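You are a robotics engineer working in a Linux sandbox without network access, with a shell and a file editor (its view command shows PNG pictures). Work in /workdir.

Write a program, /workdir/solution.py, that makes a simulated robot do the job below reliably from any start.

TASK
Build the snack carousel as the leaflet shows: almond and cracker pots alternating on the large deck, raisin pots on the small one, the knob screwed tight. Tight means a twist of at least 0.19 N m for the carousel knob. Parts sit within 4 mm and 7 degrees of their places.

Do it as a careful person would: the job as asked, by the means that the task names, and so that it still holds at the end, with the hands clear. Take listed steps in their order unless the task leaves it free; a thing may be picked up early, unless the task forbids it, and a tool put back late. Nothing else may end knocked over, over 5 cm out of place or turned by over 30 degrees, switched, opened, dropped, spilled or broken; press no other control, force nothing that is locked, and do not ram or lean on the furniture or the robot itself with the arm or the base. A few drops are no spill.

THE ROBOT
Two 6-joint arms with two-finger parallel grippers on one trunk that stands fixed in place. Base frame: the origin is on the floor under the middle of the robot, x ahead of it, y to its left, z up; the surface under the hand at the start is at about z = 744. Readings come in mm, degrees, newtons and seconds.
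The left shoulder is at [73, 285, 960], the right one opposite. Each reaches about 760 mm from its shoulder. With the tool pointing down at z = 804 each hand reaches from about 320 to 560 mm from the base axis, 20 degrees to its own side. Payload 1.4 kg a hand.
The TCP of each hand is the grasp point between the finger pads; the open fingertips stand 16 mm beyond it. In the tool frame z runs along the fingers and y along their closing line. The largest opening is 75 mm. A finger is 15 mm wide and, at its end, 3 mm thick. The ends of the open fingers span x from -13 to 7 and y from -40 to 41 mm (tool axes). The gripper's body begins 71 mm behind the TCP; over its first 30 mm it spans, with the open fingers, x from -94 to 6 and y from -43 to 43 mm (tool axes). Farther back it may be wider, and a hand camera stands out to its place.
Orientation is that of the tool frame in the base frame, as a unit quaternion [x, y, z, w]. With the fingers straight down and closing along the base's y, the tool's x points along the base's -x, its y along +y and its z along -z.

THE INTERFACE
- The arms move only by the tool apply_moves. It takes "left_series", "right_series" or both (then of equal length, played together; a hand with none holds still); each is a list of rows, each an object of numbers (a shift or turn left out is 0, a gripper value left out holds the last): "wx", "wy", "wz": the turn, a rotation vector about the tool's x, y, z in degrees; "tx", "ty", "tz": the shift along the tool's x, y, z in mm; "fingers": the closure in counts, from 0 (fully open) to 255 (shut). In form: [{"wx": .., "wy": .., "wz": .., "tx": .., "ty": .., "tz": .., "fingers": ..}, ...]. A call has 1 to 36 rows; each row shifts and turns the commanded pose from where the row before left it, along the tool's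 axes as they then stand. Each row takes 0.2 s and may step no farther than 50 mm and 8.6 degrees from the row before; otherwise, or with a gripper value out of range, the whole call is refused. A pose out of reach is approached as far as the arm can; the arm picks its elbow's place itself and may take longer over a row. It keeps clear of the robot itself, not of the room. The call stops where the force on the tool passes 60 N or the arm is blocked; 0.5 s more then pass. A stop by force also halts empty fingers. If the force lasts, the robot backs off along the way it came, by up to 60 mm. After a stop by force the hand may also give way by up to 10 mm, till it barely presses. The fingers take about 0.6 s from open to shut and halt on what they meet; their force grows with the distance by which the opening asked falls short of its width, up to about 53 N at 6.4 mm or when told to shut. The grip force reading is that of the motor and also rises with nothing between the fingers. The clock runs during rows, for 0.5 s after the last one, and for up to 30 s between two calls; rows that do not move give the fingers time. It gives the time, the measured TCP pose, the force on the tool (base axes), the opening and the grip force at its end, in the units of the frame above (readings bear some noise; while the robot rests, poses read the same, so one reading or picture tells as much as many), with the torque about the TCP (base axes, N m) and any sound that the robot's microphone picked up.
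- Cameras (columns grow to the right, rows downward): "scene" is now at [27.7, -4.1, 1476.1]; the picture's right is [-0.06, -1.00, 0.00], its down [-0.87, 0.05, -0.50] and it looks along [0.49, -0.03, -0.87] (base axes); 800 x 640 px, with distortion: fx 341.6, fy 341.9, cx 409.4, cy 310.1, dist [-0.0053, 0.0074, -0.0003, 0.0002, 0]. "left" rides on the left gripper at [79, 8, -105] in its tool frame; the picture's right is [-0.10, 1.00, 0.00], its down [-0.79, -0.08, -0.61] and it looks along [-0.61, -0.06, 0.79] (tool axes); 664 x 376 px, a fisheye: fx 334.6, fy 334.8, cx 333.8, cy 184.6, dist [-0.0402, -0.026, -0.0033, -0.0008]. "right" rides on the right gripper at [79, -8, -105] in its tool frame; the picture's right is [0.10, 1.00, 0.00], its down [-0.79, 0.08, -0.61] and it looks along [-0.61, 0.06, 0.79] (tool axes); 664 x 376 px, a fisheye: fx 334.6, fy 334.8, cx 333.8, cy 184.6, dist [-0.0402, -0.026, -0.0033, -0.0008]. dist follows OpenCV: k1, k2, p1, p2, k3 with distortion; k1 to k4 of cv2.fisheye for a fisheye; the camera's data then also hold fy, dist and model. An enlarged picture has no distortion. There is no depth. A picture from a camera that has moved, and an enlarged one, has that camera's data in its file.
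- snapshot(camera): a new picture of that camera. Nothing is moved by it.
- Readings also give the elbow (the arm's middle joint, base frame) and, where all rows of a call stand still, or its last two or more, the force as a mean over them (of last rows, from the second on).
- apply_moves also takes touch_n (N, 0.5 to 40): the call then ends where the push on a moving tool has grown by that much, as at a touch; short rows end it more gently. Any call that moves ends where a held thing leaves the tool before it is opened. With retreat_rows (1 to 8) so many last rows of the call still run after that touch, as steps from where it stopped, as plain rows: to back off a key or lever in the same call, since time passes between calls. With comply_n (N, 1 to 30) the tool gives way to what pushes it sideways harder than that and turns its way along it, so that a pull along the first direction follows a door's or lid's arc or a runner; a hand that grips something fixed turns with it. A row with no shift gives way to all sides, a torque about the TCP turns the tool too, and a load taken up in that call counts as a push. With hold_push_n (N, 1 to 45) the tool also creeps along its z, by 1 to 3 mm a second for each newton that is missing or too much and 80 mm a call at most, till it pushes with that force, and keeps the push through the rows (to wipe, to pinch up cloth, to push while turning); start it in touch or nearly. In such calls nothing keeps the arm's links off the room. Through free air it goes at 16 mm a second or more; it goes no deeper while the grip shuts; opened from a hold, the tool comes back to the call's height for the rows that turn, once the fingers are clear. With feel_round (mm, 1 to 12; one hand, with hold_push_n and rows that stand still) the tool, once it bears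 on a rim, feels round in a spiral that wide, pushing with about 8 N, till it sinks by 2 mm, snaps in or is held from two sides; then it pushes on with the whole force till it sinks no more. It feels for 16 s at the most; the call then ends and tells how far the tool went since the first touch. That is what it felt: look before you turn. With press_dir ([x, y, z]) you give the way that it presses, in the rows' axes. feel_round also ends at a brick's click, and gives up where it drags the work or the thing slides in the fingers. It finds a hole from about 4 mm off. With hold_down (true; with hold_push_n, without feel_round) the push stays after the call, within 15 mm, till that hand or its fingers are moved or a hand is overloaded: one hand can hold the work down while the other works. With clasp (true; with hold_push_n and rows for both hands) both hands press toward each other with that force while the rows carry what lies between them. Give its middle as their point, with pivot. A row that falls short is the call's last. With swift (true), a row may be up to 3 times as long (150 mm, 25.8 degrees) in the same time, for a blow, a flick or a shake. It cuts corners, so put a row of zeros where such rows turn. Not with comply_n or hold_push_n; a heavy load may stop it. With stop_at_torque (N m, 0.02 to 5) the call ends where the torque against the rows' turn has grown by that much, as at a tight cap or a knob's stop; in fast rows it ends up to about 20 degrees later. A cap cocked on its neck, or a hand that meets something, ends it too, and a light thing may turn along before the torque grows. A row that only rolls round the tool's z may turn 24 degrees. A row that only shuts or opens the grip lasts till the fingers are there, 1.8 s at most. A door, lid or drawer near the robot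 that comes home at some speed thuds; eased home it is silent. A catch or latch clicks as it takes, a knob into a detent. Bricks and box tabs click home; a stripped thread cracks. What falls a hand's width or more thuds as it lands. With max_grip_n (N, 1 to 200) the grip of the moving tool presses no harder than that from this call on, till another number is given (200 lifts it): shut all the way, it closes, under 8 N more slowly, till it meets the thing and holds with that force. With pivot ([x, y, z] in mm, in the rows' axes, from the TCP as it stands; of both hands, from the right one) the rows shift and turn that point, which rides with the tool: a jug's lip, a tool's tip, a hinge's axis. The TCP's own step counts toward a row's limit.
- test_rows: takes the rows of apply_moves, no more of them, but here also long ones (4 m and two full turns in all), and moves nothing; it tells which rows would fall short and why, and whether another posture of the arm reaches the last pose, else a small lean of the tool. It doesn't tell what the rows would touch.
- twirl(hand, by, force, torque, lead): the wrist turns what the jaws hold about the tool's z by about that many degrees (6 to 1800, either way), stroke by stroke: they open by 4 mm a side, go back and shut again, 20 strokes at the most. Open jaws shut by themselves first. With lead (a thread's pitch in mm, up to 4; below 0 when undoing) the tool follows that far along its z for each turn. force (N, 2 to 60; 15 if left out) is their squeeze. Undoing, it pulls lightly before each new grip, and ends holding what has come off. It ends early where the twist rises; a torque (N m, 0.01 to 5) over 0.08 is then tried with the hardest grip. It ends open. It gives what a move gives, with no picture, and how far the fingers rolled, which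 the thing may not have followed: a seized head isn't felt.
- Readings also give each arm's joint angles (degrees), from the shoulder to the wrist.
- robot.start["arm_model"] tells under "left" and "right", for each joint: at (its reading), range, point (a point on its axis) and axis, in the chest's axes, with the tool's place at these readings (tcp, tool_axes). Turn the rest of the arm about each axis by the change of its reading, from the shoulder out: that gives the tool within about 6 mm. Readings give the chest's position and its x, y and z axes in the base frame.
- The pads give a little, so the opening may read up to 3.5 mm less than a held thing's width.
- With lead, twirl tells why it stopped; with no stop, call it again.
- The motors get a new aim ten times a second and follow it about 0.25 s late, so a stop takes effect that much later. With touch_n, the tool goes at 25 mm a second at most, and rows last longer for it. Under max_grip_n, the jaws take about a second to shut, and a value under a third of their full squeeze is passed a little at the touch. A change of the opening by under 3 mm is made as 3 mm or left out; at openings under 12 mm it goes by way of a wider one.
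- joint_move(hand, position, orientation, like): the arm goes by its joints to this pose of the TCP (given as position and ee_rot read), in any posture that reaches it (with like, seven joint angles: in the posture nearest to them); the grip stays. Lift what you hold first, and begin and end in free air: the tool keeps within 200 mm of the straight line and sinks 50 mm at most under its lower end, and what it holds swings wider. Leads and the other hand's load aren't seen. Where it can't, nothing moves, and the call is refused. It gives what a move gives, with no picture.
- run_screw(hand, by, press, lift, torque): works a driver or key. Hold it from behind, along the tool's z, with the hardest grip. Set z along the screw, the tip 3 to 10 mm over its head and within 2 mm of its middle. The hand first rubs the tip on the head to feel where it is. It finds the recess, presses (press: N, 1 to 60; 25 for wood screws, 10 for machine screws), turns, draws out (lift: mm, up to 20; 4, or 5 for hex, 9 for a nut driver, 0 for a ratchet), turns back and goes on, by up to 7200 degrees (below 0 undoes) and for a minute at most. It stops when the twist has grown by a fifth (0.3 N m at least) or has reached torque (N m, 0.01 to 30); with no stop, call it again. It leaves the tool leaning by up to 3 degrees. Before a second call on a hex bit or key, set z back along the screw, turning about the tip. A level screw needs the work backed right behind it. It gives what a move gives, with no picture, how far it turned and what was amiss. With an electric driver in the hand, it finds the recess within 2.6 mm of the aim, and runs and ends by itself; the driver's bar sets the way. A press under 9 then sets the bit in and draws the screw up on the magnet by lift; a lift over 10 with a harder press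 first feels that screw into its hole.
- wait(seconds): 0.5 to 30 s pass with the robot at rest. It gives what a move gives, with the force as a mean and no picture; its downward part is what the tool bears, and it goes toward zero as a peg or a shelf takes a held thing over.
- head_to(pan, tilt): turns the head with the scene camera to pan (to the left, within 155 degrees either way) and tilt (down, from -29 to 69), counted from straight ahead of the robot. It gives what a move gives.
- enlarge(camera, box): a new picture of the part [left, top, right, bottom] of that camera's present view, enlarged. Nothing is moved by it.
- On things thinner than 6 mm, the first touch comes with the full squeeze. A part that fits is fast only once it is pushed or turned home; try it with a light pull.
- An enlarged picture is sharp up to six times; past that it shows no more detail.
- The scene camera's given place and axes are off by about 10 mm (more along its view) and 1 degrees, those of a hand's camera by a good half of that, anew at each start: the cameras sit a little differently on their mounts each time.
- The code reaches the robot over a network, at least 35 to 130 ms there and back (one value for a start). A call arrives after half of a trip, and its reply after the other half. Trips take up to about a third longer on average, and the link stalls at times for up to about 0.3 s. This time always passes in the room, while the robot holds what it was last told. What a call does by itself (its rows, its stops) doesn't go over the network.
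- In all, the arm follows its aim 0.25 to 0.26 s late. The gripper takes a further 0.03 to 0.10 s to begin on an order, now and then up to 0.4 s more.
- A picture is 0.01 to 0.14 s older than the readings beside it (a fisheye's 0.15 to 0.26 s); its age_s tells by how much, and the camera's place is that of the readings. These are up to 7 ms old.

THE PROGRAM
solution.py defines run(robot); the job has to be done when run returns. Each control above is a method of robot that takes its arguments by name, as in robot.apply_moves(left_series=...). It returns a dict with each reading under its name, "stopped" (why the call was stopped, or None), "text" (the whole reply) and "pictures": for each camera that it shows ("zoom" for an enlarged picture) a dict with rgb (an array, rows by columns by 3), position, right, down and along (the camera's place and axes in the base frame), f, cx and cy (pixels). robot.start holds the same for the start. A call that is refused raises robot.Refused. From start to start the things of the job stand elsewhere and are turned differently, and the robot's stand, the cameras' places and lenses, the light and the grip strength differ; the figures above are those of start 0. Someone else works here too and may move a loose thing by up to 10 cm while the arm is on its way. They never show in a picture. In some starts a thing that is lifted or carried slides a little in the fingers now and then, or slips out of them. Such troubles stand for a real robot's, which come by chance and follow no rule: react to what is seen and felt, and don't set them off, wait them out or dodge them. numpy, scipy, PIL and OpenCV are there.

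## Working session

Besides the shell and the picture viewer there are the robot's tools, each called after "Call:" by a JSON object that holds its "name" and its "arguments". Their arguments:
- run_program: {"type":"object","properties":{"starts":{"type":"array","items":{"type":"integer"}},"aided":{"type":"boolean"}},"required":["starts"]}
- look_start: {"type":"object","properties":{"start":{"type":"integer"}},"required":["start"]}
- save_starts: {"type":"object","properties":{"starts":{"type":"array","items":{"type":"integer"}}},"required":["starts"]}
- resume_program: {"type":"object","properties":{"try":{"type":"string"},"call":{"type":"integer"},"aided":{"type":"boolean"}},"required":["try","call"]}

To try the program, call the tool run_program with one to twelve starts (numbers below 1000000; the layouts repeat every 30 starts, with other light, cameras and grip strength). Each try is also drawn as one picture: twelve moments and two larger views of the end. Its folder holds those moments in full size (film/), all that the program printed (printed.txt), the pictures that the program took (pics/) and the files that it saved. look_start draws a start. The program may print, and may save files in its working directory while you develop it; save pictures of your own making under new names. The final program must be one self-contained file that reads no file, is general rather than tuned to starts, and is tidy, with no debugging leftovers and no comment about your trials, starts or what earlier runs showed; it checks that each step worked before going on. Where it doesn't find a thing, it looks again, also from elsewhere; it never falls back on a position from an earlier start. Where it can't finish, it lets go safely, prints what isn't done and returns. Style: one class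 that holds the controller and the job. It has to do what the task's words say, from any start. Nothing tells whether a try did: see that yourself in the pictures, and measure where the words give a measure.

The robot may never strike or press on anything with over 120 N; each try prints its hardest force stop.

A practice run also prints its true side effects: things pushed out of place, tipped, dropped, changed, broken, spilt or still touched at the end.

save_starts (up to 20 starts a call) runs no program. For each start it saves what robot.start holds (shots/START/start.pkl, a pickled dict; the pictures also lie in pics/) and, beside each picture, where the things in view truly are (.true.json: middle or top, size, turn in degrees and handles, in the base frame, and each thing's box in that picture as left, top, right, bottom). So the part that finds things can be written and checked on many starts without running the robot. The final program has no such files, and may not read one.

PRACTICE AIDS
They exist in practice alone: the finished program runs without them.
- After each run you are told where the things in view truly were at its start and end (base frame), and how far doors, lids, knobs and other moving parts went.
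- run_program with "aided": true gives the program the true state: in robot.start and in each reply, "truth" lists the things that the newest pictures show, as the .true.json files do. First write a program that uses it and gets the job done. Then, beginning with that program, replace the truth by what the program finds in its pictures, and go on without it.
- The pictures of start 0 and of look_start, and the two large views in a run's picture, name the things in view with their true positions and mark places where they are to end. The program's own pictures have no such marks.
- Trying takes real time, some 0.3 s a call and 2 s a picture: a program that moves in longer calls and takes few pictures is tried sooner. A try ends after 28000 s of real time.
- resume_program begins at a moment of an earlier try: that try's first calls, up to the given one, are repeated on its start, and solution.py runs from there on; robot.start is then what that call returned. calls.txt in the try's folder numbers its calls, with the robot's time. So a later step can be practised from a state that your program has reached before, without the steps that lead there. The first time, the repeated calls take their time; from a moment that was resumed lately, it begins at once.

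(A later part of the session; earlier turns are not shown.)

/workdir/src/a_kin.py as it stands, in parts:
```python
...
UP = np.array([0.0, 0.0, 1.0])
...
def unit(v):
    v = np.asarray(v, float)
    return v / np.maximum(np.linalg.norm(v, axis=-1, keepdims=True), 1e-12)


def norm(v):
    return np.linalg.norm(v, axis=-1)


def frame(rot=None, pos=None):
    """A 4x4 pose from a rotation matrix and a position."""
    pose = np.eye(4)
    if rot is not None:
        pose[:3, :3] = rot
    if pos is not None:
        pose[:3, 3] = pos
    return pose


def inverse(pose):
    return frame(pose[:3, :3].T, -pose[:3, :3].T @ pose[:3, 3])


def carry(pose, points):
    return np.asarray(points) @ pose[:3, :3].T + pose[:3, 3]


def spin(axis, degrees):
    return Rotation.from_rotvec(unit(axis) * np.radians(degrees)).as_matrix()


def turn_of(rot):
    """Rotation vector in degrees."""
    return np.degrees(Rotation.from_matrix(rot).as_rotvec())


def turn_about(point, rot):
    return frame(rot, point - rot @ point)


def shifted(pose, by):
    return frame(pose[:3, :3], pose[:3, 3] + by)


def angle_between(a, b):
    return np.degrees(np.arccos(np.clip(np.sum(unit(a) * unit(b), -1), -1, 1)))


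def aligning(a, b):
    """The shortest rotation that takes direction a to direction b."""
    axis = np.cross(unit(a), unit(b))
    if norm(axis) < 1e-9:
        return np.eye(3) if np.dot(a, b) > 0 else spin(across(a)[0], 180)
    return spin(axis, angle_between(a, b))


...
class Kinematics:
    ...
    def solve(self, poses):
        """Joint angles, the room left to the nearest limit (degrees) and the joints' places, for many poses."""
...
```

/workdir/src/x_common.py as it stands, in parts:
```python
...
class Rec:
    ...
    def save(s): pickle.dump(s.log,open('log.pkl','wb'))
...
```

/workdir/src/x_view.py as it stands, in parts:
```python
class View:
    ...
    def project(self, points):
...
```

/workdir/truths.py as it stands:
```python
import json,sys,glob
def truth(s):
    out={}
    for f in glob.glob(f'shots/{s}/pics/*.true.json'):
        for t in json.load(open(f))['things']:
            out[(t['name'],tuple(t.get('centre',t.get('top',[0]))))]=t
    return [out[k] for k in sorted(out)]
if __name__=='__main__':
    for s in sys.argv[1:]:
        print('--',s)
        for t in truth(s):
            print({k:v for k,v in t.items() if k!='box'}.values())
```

View /workdir/m.png

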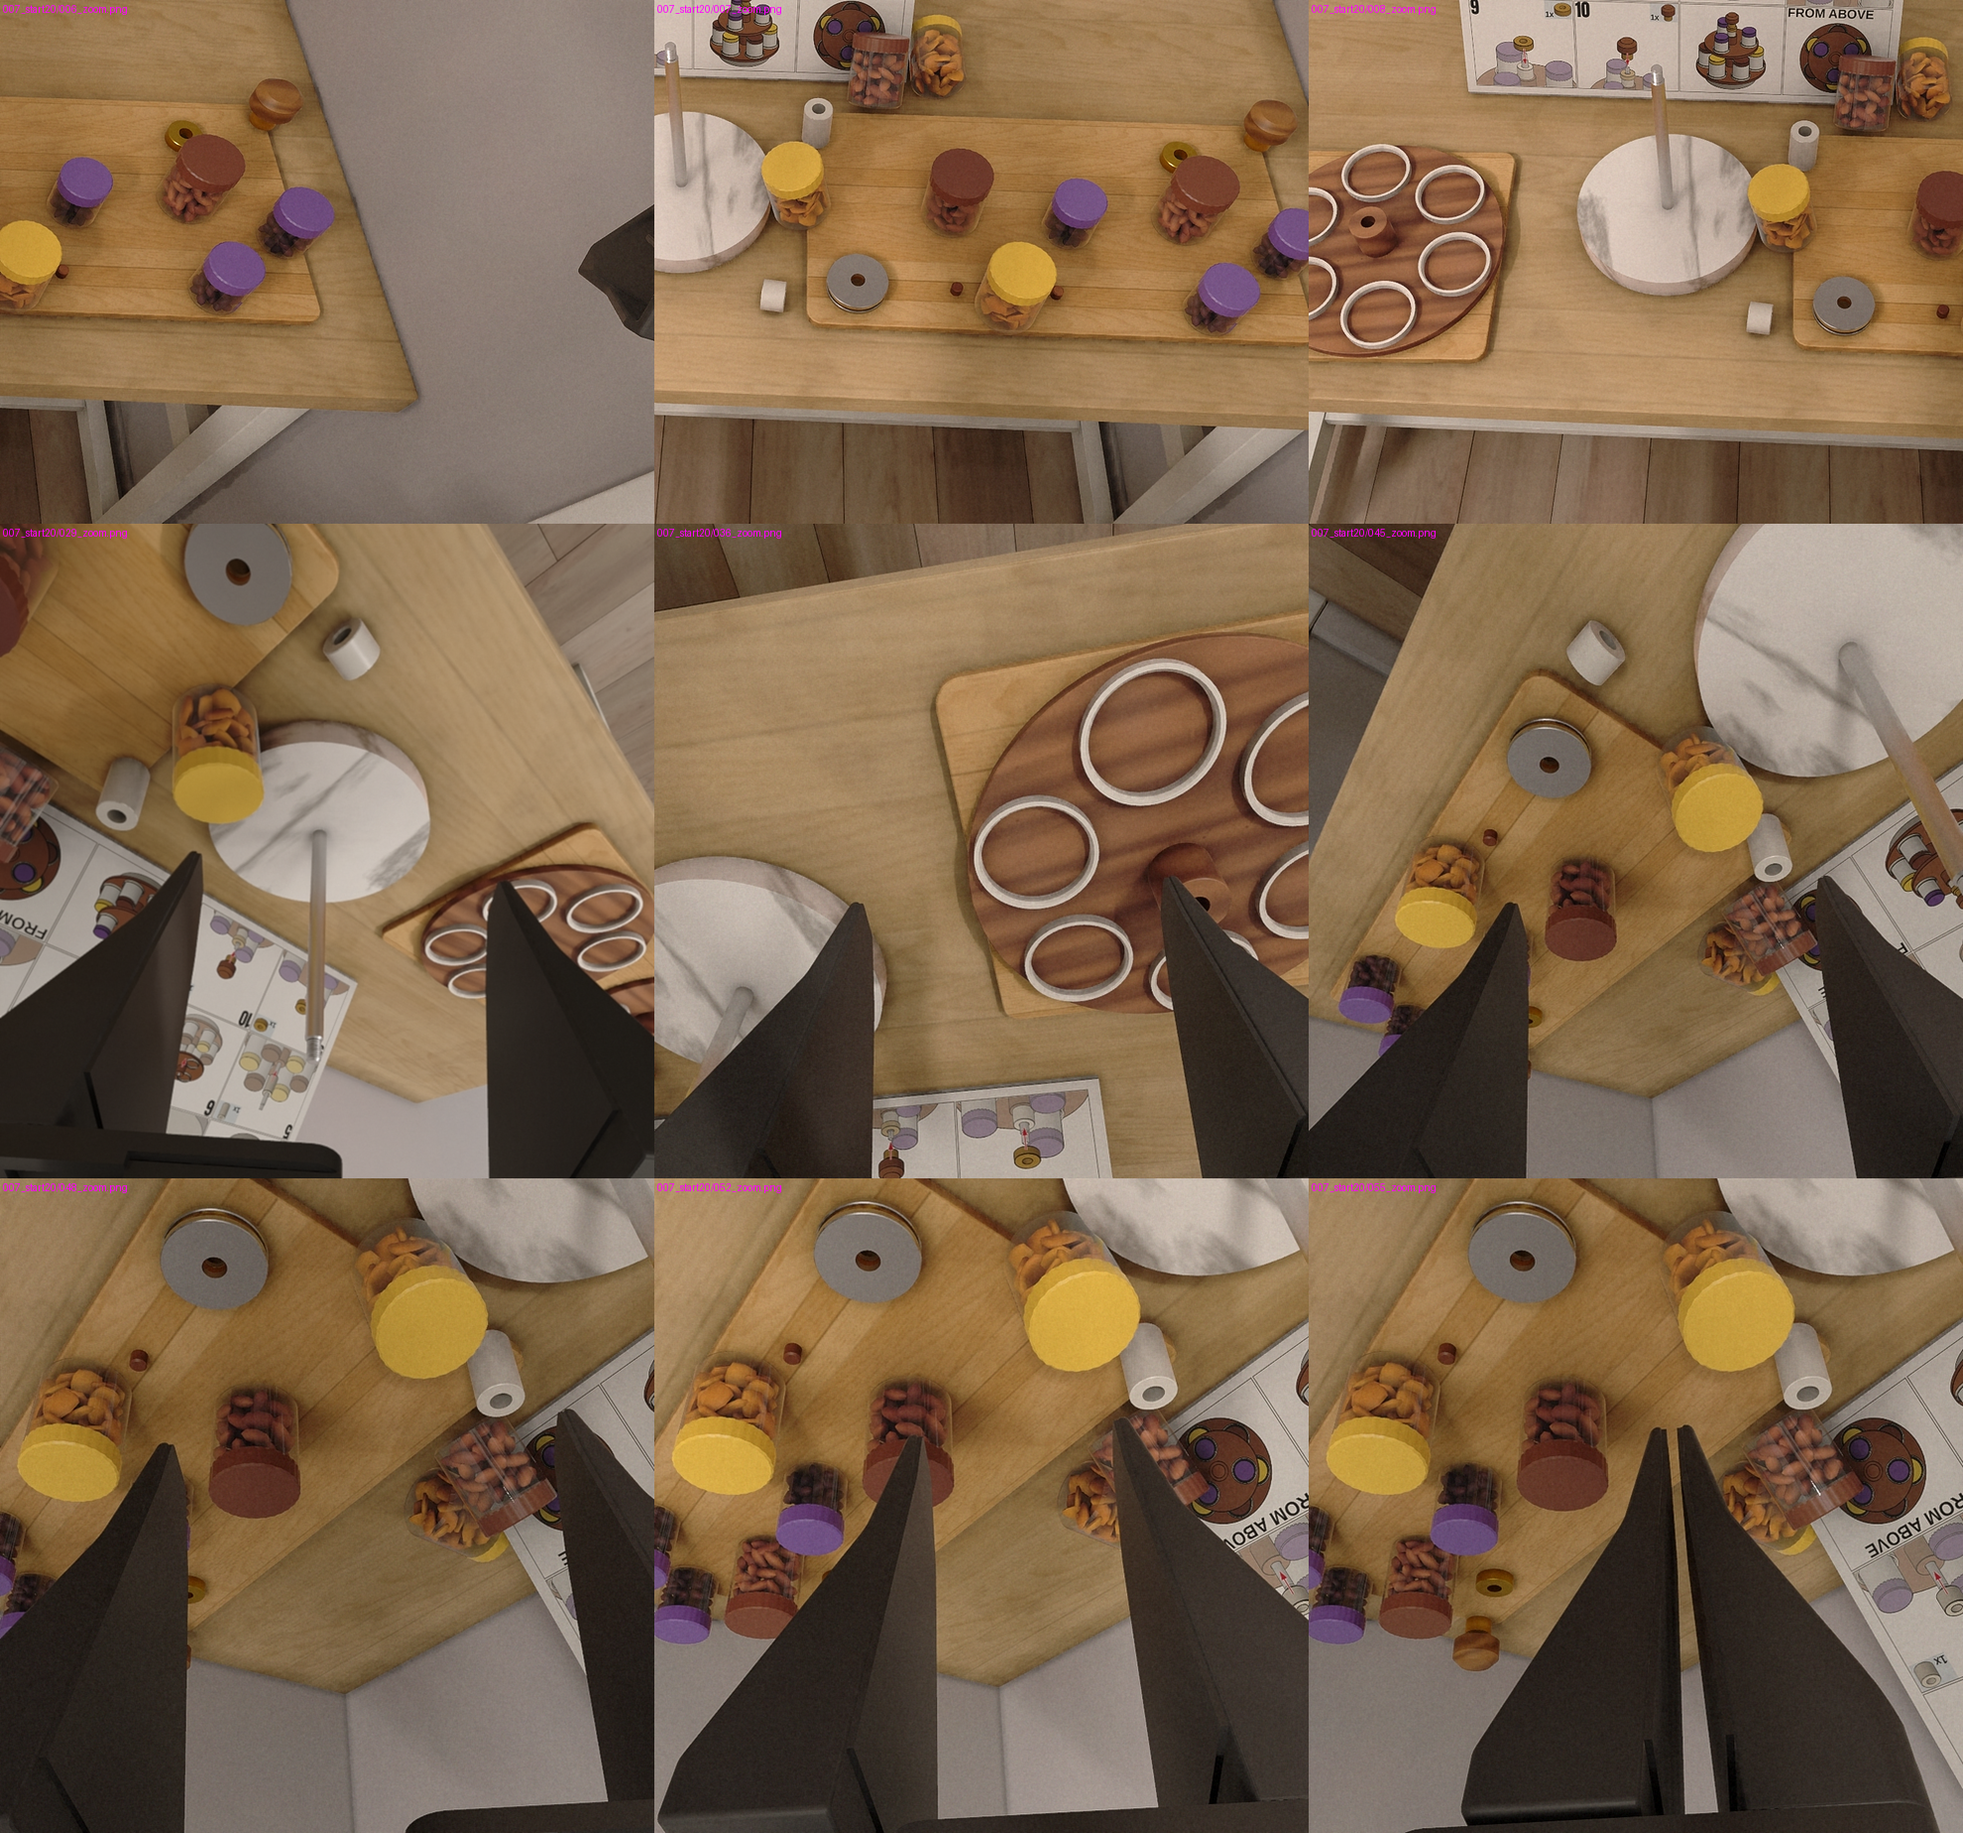

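```bash
cd /workdir; cat > data.py <<'E'
import json,glob,os,numpy as np,pickle
from PIL import Image
from truths import truth
def pic(f):
    p=json.load(open(f[:-4]+'.json')); p['rgb']=np.array(Image.open(f).convert('RGB')); p['file']=f; return p
def pics(run): return sorted(glob.glob(run+'/pics/*.png'),key=lambda f:(int(os.path.basename(f).split('_')[0]),f))
RUNS={int(r.split('start')[1]):r for r in glob.glob('runs/00[67]_start*')}
def tile(ims,cols,name='m.png'):
    h=max(i.shape[0] for i in ims); w=max(i.shape[1] for i in ims); rows=(len(ims)+cols-1)//cols
    W=np.zeros((rows*h,cols*w,3),np.uint8)
    for k,i in enumerate(ims): W[k//cols*h:k//cols*h+i.shape[0],k%cols*w:k%cols*w+i.shape[1]]=i if i.ndim==3 else i[...,None]
    Image.fromarray(W).save(name)
E
cat > t.py <<'E'
exec(open('src/a_kin.py').read());exec(open('src/x_view.py').read())
from data import *
ims=[]
for name,R in (('carousel knob',50),('thrust bearing',50),('brass collar',40)):
  for s in (12,13,14,16,18,22,23,24):
    t=[t for t in truth(s) if t['name']==name][0]
    for f in pics(RUNS[s])[4:8]:
        v=View(pic(f)); u=v.project(t['centre']).astype(int); r=R+15
        if r<u[0]<800-r and r<u[1]<640-r:
            ims.append(cv2.resize(v.rgb[u[1]-r:u[1]+r,u[0]-r:u[0]+r],(230,230),interpolation=cv2.INTER_CUBIC)); break
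tile(ims,8)
im=pic('runs/002_start0/pics/006_zoom.png')['rgb'][400:500,600:700]; im2=pic('runs/007_start20/pics/055_zoom.png')['rgb'][420:520,120:220]
a=np.array(Image.open('m.png')); b=np.zeros((400,a.shape[1],3),np.uint8); b[:,:400]=cv2.resize(im,(400,400),interpolation=cv2.INTER_CUBIC); b[:,400:800]=cv2.resize(im2,(400,400),interpolation=cv2.INTER_CUBIC)
b[:,800:1200]=cv2.resize(pic('runs/002_start0/pics/007_zoom.png')['rgb'][560:640,210:290],(400,400),interpolation=cv2.INTER_CUBIC)
b[:,1200:1600]=cv2.resize(pic('runs/007_start20/pics/029_zoom.png')['rgb'][480:560,280:360],(400,400),interpolation=cv2.INTER_CUBIC)
Image.fromarray(np.vstack([a,b])).save('m.png')
E
python3 t.py
```

```text
(no output)
```

View /workdir/m.png

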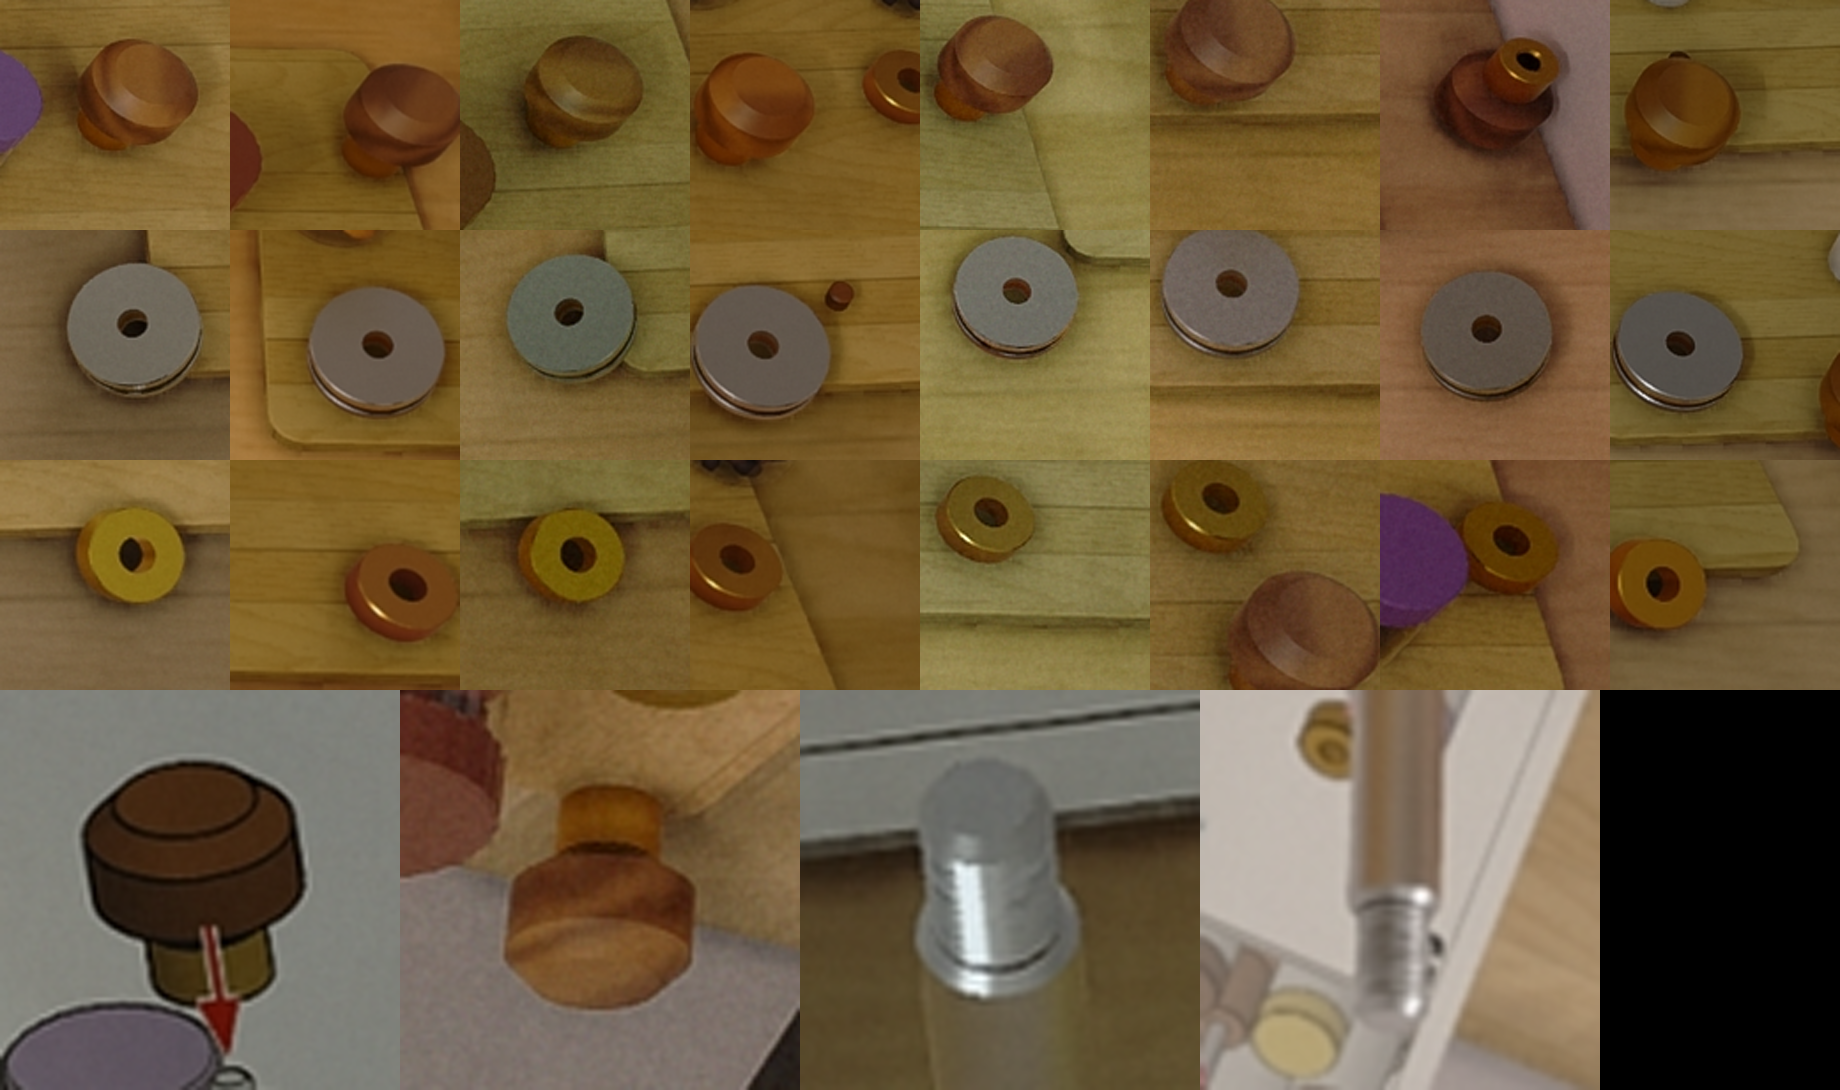

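```bash
cd /workdir; cat > src/b_shapes.py <<'E'
# ------------------------------------------------------------------- parts
# Every part is a set of drums (x, y, bottom, top, radius below, radius above, bore), in mm at scale 1.

POTS = ("almond pot", "cracker pot", "raisin pot")
DECKS = ("large deck", "small deck")
WASHERS = ("bearing", "long spacer", "short spacer", "collar")


def ring_of(count, distance, drum):
    angles = 2 * np.pi * np.arange(count) / count
    return [(distance * np.cos(a), distance * np.sin(a), *drum) for a in angles]


LARGE_POT = [(0, 0, 48, 60, 24, 24, 0), (0, 0, 0, 48, 23, 23, 0)]
DRUMS = {kind: np.array(drums, float) for kind, drums in {
    "almond pot": LARGE_POT,
    "cracker pot": LARGE_POT,
    "raisin pot": [(0, 0, 34, 46, 20, 20, 0), (0, 0, 0, 34, 19, 19, 0)],
    "bearing": [(0, 0, 0, 12, 24, 24, 5.5)],
    "long spacer": [(0, 0, 0, 40, 12, 12, 5.5)],
    "short spacer": [(0, 0, 0, 18, 12, 12, 5.5)],
    "collar": [(0, 0, 0, 9.4, 14.5, 14.5, 5.5)],
    "knob": [(0, 0, 22, 34, 19, 19, 0), (0, 0, 34, 40, 19, 12, 0), (0, 0, 14, 22, 11, 19, 0),
             (0, 0, 0, 14, 10.5, 10.5, 4.3)],
    "large deck": [(0, 0, 0, 10, 101, 101, 5.5), (0, 0, 10, 38, 15, 15, 5.5),
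                   *ring_of(6, 68, (10, 16, 29, 29, 25.5))],
    "small deck": [(0, 0, 0, 10, 78, 78, 5.5), (0, 0, 10, 34, 15, 15, 5.5),
                   *ring_of(3, 50, (10, 16, 25, 25, 21.5))],
    "foot": [(0, 0, 0, 22, 72, 72, 0), (0, 0, 22, 173, 5, 5, 0), (0, 0, 173, 186, 4, 4, 0)],
}.items()}
TOP, BOTTOM, BORE_TOP, BORE_BOTTOM, FLANK = range(5)


class Part:
    """A part at a pose; its origin is the middle of its underside, its z the axis."""

    def __init__(self, kind, pose, scale):
        self.kind, self.pose, self.scale = kind, pose, scale

    @classmethod
    def around(cls, kind, middle, axis, scale):
        part = cls(kind, frame(aligning(UP, axis), middle), scale)
        return part.at(shifted(part.pose, -part.axis * part.height / 2))

    def at(self, pose):
        return Part(self.kind, pose, self.scale)

    @property
    def drums(self):
        return DRUMS[self.kind] * self.scale

    @property
    def height(self):
        return self.drums[:, 3].max()

    @property
    def radius(self):
        return self.drums[0, 4]

    @property
    def axis(self):
        return self.pose[:3, 2]

    @property
    def middle(self):
        return self.on_axis(self.height / 2)

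    @property
    def top(self):
        return self.on_axis(self.height)

    @property
    def tilt(self):
        return angle_between(self.axis, UP)

    @property
    def lowest(self):
        """Height of the lowest point."""
        drums, upright = self.drums, self.axis[2]
        return self.pose[2, 3] + (drums[:, 2:4] * upright - drums[:, 4:6] * np.sqrt(max(0, 1 - upright ** 2))).min()

    def on_axis(self, height):
        return self.pose[:3, 3] + height * self.axis

    def distance(self, points):
        """Signed distance of points from the part's surface."""
        local = carry(inverse(self.pose), points)[..., None, :]
        drums = self.drums
        radial = norm(local[..., :2] - drums[:, :2]) - drums[:, 4:6].mean(1)
        axial = np.maximum(drums[:, 2] - local[..., 2], local[..., 2] - drums[:, 3])
        outside = np.hypot(np.maximum(radial, 0), np.maximum(axial, 0))
        return (outside + np.minimum(np.maximum(radial, axial), 0)).min(-1)

    def hides(self, points, eye, margin=-0.08):
        """Which points (in the part's own frame, as is the eye) lie behind it."""
        x, y, z0, z1, r0, r1, bore = self.drums.T
        way = eye - points
        rise = np.where(np.abs(way[:, 2:]) < 1e-6, 1e-6, way[:, 2:])
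        ends = np.stack([(z0 - margin - points[:, 2:]) / rise, (z1 + margin - points[:, 2:]) / rise])
        first, last = np.maximum(ends.min(0), 0), np.minimum(ends.max(0), 1)
        px, py, dx, dy = points[:, :1] - x, points[:, 1:2] - y, way[:, :1], way[:, 1:2]
        nearest = np.clip(-(px * dx + py * dy) / (dx * dx + dy * dy + 1e-9), first, last)
        t = np.stack([first, last, nearest])
        radial = np.hypot(px + t * dx, py + t * dy)
        wall = r0 + (r1 - r0) * (points[:, 2:] + t * rise - z0) / (z1 - z0) + margin
        return ((first < last) & (radial < wall).any(0) & (radial[:2].max(0) > bore - margin)).any(1)

    def outline(self, eye, spacing):
        """Visible edge points and their tangents in the part's own frame, each with (drum, edge, is a crease)."""
        eye = carry(inverse(self.pose), eye)
        points, tangents, tags = [], [], []
        for index, (x, y, z0, z1, r0, r1, bore) in enumerate(self.drums):
            bearing = np.arctan2(eye[1] - y, eye[0] - x)
            grazing = (r0 + (r1 - r0) * (eye[2] - z0) / (z1 - z0)) / max(np.hypot(eye[0] - x, eye[1] - y), 1e-6)
            for edge, z, r in ((TOP, z1, r1), (BOTTOM, z0, r0), (BORE_TOP, z1, bore), (BORE_BOTTOM, z0, bore)):
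                face_seen = eye[2] > z if edge in (TOP, BORE_TOP) else eye[2] < z
                if r == 0 or (edge >= BORE_TOP and not face_seen and bore < z1 - z0):
                    continue
                count = int(np.clip(2 * np.pi * r / spacing, 14, 120))
                a = 2 * np.pi * np.arange(count) / count
                out = np.stack([np.cos(a), np.sin(a), 0 * a], 1)
                wall_seen = np.cos(a - bearing) > grazing
                points.append([x, y, z] + r * out)
                tangents.append(out[:, [1, 0, 2]] * [-1, 1, 0])
                tags.append(np.stack([0 * a + index, 0 * a + edge, (wall_seen != (edge >= BORE_TOP)) == face_seen], 1))
            if abs(grazing) < 0.97:
                count = max(2, int((z1 - z0) * np.hypot(*unit(eye)[:2]) / spacing))
                for a in bearing + np.arccos(grazing) * np.array([-1, 1]):
                    out = np.array([np.cos(a), np.sin(a), 0])
                    along = (r1 - r0) * out + (z1 - z0) * UP
                    points.append([x, y, z0] + r0 * out + ((np.arange(count) + 0.5) / count)[:, None] * along)
                    tangents.append(np.tile(unit(along), (count, 1)))
                    tags.append(np.tile([index, FLANK, 0], (count, 1)))
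        points, tangents, tags = np.vstack(points), np.vstack(tangents), np.vstack(tags).astype(int)
        seen = ~self.hides(points, eye)
        return points[seen], tangents[seen], tags[seen]


E
cat > src/c_view.py <<'E'
# ---------------------------------------------------------------- pictures


def sample(image, pixels):
    grid = np.asarray(pixels, np.float32).reshape(len(pixels), -1, 2)
    values = cv2.remap(image, grid, None, cv2.INTER_LINEAR, borderMode=cv2.BORDER_REPLICATE)
    return values.reshape(pixels.shape[:-1] + image.shape[2:])


class View:
    """A picture with its camera."""

    def __init__(self, picture):
        self.rgb = picture["rgb"]
        axes = np.stack([picture["right"], picture["down"], picture["along"]], 1)
        self.pose = frame(Rotation.from_matrix(axes).as_matrix(), picture["position"])
        self.focal = np.array([picture["f"], picture.get("fy", picture["f"])], float)
        self.middle = np.array([picture["cx"], picture["cy"]], float)
        self.fisheye = picture.get("model") == "fisheye"
        self.dist = np.array(picture.get("dist", np.zeros(5)), float)
        self.size = np.array(self.rgb.shape[1::-1])
        self.blocked = np.zeros(self.rgb.shape[:2], np.uint8)

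    @property
    def eye(self):
        return self.pose[:3, 3]

    @cached_property
    def tones(self):
        """Brightness and two colour differences, the latter stressed so that shadows count less."""
        smooth = cv2.GaussianBlur(self.rgb.astype(np.float32), (0, 0), 0.8)
        return smooth @ np.array([[1 / 3, 1, 0.4], [1 / 3, -1, 0.4], [1 / 3, 0, -0.8]], np.float32)

    def project(self, points, pose=None):
        pose = self.pose if pose is None else pose
        local = (np.asarray(points, float) - pose[:3, 3]) @ pose[:3, :3]
        k = self.dist
        if self.fisheye:
            radius = np.maximum(np.hypot(local[..., 0], local[..., 1]), 1e-9)
            t = np.minimum(np.arctan2(radius, local[..., 2]), 1.3)
            flat = local[..., :2] * (t * np.polyval([*k[::-1], 1], t * t) / radius)[..., None]
        else:
            flat = local[..., :2] / np.maximum(local[..., 2:], 1.0)
            if k.any():
                r2 = np.sum(flat ** 2, -1, keepdims=True)
                flat = flat * (1 + k[0] * r2 + k[1] * r2 ** 2 + 2 * (flat @ k[[3, 2]])[..., None]) + r2 * k[[3, 2]]
        return flat * self.focal + self.middle

    def rays(self, pixels):
        flat = (np.asarray(pixels, float) - self.middle) / self.focal
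        if self.fisheye:
            bent = t = np.maximum(norm(flat), 1e-9)
            for _ in range(8):
                t = bent / np.polyval([*self.dist[::-1], 1], np.minimum(t * t, 1.7))
            flat = flat * (np.tan(np.minimum(t, 1.4)) / bent)[..., None]
        return unit(np.concatenate([flat, np.ones_like(flat[..., :1])], -1)) @ self.pose[:3, :3].T

    def at_height(self, pixels, z):
        rays = self.rays(pixels)
        return self.eye + rays * (z - self.eye[2]) / rays[..., 2:]

    def pixels_per_mm(self, point):
        return self.focal[0] / norm(point - self.eye)

    def shows(self, points, border=3):
        """Which points lie in the picture and clear of the robot."""
        pixels = self.project(points)
        inside = np.all((pixels >= border) & (pixels < self.size - 1 - border), -1)
        if self.fisheye:
            inside &= norm(pixels - self.middle) < 0.9 * self.focal[0]
        index = np.clip(np.round(pixels), 0, self.size - 1).astype(int)
        return inside & (self.blocked[index[..., 1], index[..., 0]] == 0)


class Edges:
    """A part's outline in one view, each point paired with the nearest edge in the picture."""

    def __init__(self, view, part, reach, others=(), spacing=None):
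        self.view = view
        spacing = spacing or max(1.2, 4 / view.pixels_per_mm(part.middle))
        local, tangents, tags = part.outline(view.eye, spacing)
        self.total = len(local)
        points = carry(part.pose, local)
        seen = view.shows(points)
        for other in in_front_of(part, others, view.eye):
            back = inverse(other.pose)
            seen &= ~other.hides(carry(back, points), carry(back, view.eye), 0.8)
        self.local, self.tags, points = local[seen], tags[seen], points[seen]
        pixels = view.project(points)
        along = unit(view.project(points + 0.1 * tangents[seen] @ part.pose[:3, :3].T) - pixels)
        self.normals = along[:, ::-1] * [1, -1]
        self.offsets, self.contrast = self.search(pixels, along, reach) if len(points) else (np.zeros(0),) * 2
        self.targets = pixels + self.offsets[:, None] * self.normals
        self.trust = edge_trust(part.kind, self.tags)
        self.weights = self.trust * np.clip(self.contrast / 0.05 - 0.2, 0, 1)

    def search(self, pixels, along, reach):
        steps = np.arange(-np.ceil(reach) - 2, np.ceil(reach) + 2.1, 0.5)
        line = pixels[:, None] + steps[:, None] * self.normals[:, None]
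        profile = sum(sample(self.view.tones, line + k * along[:, None]) for k in (-1.5, 0, 1.5)) / 3
        slope = norm(profile[:, 3:] - profile[:, :-3]) / 1.5
        steps = (steps[3:] + steps[:-3]) / 2
        contrast = slope / (profile[:, :, 0].mean(1, keepdims=True) + 25)
        peak = (slope[:, 1:-1] >= slope[:, :-2]) & (slope[:, 1:-1] > slope[:, 2:])
        merit = (contrast / (contrast + 0.08) * np.exp(-0.5 * (steps / reach) ** 2))[:, 1:-1] * peak
        row, best = np.arange(len(pixels)), merit.argmax(1) + 1
        before, here, after = (slope[row, best + k] for k in (-1, 0, 1))
        fine = np.clip(0.5 * (after - before) / np.maximum(2 * here - before - after, 1e-6), -1, 1)
        return steps[best] + 0.5 * fine, contrast[row, best] * peak.any(1)

    def misses(self, pose, camera=None):
        """How far, in pixels, the outline lies from its edges with the part and the camera at these poses."""
        return np.sum((self.view.project(carry(pose, self.local), camera) - self.targets) * self.normals, 1)

    def support(self, tolerance=1.2):
        """The share of the outline that lies on an edge."""
        return np.sum(self.weights * np.exp(-0.5 * (self.offsets / tolerance) ** 2)) / (self.trust.sum() + 4)


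def edge_trust(kind, tags):
    """Glass, bright metal and the creases of plain parts show poor edges."""
    drum, edge, crease = tags.T
    trust = np.where(crease & (edge < BORE_TOP), 0.4, 1.0)
    if kind in POTS:
        trust[drum == 1] *= 0.2
    elif kind == "bearing":
        trust = np.where((edge == BOTTOM) | (edge == FLANK), 0.2, 1.0)
    elif kind == "knob":
        trust[crease == 1] = 0.15
    elif kind in DECKS:
        trust[(drum > 1) & (crease == 1)] = 0
        trust[drum < 2] *= 0.5
    return trust


def in_front_of(part, others, eye):
    def spread(thing):
        return np.degrees(np.hypot(thing.radius, thing.height / 2) / norm(thing.middle - eye))

    return [other for other in others if other is not part
            and angle_between(other.middle - eye, part.middle - eye) < spread(other) + spread(part)]


def nudge(about, values):
    """The motion that turns about a point by a rotation vector (degrees) and then shifts."""
    return shifted(turn_about(about, cv2.Rodrigues(np.radians(values[3:6]))[0]), values[:3])


def robust_fit(misses, weights, start, spread, tolerance, rounds=3):
    """Gauss-Newton with outliers held down; each value is drawn to zero as its spread says."""
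    values, spread = np.array(start, float), np.array(spread, float)
    free = np.flatnonzero(spread > 0)
    for _ in range(rounds):
        miss = misses(values)
        slopes = np.stack([(misses(values + 0.01 * np.eye(len(values))[i]) - miss) / 0.01 for i in free], 1)
        step = np.zeros(len(free))
        for _ in range(4):
            w = weights / (1 + ((miss + slopes @ step) / tolerance) ** 2) ** 2 / max(tolerance, 1) ** 2
            information = slopes.T @ (slopes * w[:, None]) + np.diag(spread[free] ** -2)
            step = -np.linalg.solve(information, slopes.T @ (w * miss) + values[free] / spread[free] ** 2)
        values[free] += step
    return values, information


def fit_part(part, views, spread, reaches, others=()):
    """The part moved onto its edges; spread tells how freely it may shift (mm) and turn (degrees)."""
    others = [other for other in others if other is not part]
    values, about = np.zeros(6), part.middle
    for reach in reaches:
        found = [Edges(view, part.at(nudge(about, values) @ part.pose), reach, others) for view in views]

        def misses(v):
            pose = nudge(about, v) @ part.pose
            return np.concatenate([edges.misses(pose) for edges in found])

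        values, _ = robust_fit(misses, np.concatenate([edges.weights for edges in found]), values, spread,
                               0.6 * reach, 1)
    return part.at(nudge(about, values) @ part.pose)


def fit_camera(views, parts, spread, reaches, others=()):
    """Moves the camera of these views till the parts lie on their edges; gives how well that fixes it."""
    start, values = views[0].pose, np.zeros(6)
    for reach in reaches:
        found = [(part, Edges(view, part, reach, [*parts, *others])) for view in views for part in parts]
        found = [(part, edges) for part, edges in found if len(edges.local)]
        if not found:
            return np.zeros((6, 6))

        def misses(v):
            camera = nudge(start[:3, 3], v) @ start
            return np.concatenate([edges.misses(part.pose, camera) for part, edges in found])

        values, information = robust_fit(misses, np.concatenate([edges.weights for _, edges in found]), values,
                                         spread, 0.6 * reach, 1)
        for view in views:
            view.pose = nudge(start[:3, 3], values) @ start
    return information


E
sed -i '1i from functools import cached_property\n' src/a_kin.py
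cat >> data.py <<'E'
import cv2
def load(*names,g=None):
    import sys
    g=g or sys._getframe(1).f_globals
    for f in sorted(glob.glob('src/[a-w]_*.py')): exec(compile(open(f).read(),f,'exec'),g)
    np.set_printoptions(precision=2,suppress=True,linewidth=190)
    globals().update({k:v for k,v in g.items() if k not in globals()})
KIND={'thrust bearing':'bearing','brass collar':'collar','carousel knob':'knob','marble foot':'foot'}
def true_scale(T):
    a=[(t['size'][0],{'large deck':202,'small deck':156}[t['name']]) for t in T if t['name'] in('large deck','small deck')]
    return sum(x for x,_ in a)/sum(y for _,y in a)
def true_parts(T,s,upright=True):
    out=[]
    for t in T:
        k=KIND.get(t['name'],t['name'])
        if k not in DRUMS or (upright and t['tilt']>1): continue
        p=Part.around(k,np.array(t['centre']),UP,s); p.pose[:3,:3]=spin(UP,t['yaw']); p.t=t; out.append(p)
    return out
def draw(v,parts,k=1,im=None,col=(0,255,255)):
    if im is None: im=cv2.resize(v.rgb,None,fx=k,fy=k,interpolation=cv2.INTER_CUBIC)
    for p in parts:
        e=Edges(v,p,2,parts)
        for u in v.project(carry(p.pose,e.local[e.trust>0])): cv2.circle(im,tuple(np.round(((u+0.5)*k-0.5)*16).astype(int)),12,col,-1,cv2.LINE_AA,4)
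    return im
E
cat > t.py <<'E'
from data import *; load()
ims=[]
for s in (20,):
    T=truth(s); sc=true_scale(T); P=true_parts(T,sc); V=[View(pic(f)) for f in pics(RUNS[s])[4:8]]
    C0=V[0].pose
    Q=[p for p in P if p.kind not in DECKS]
    fit_camera(V,Q,[10]*3+[2]*3,[30,30,20,12,8,4,2,2])
    print(V[0].eye-C0[:3,3],turn_of(V[0].pose[:3,:3]@C0[:3,:3].T))
    P.append(Part('foot',frame(None,[545,62,735]),sc))
    ims+=[draw(v,P) for v in V[1:]]
tile(ims,2)
E
python3 t.py
```

```text
[-9.13 -8.4  16.72] [ 0.33  0.73 -0.46]
```

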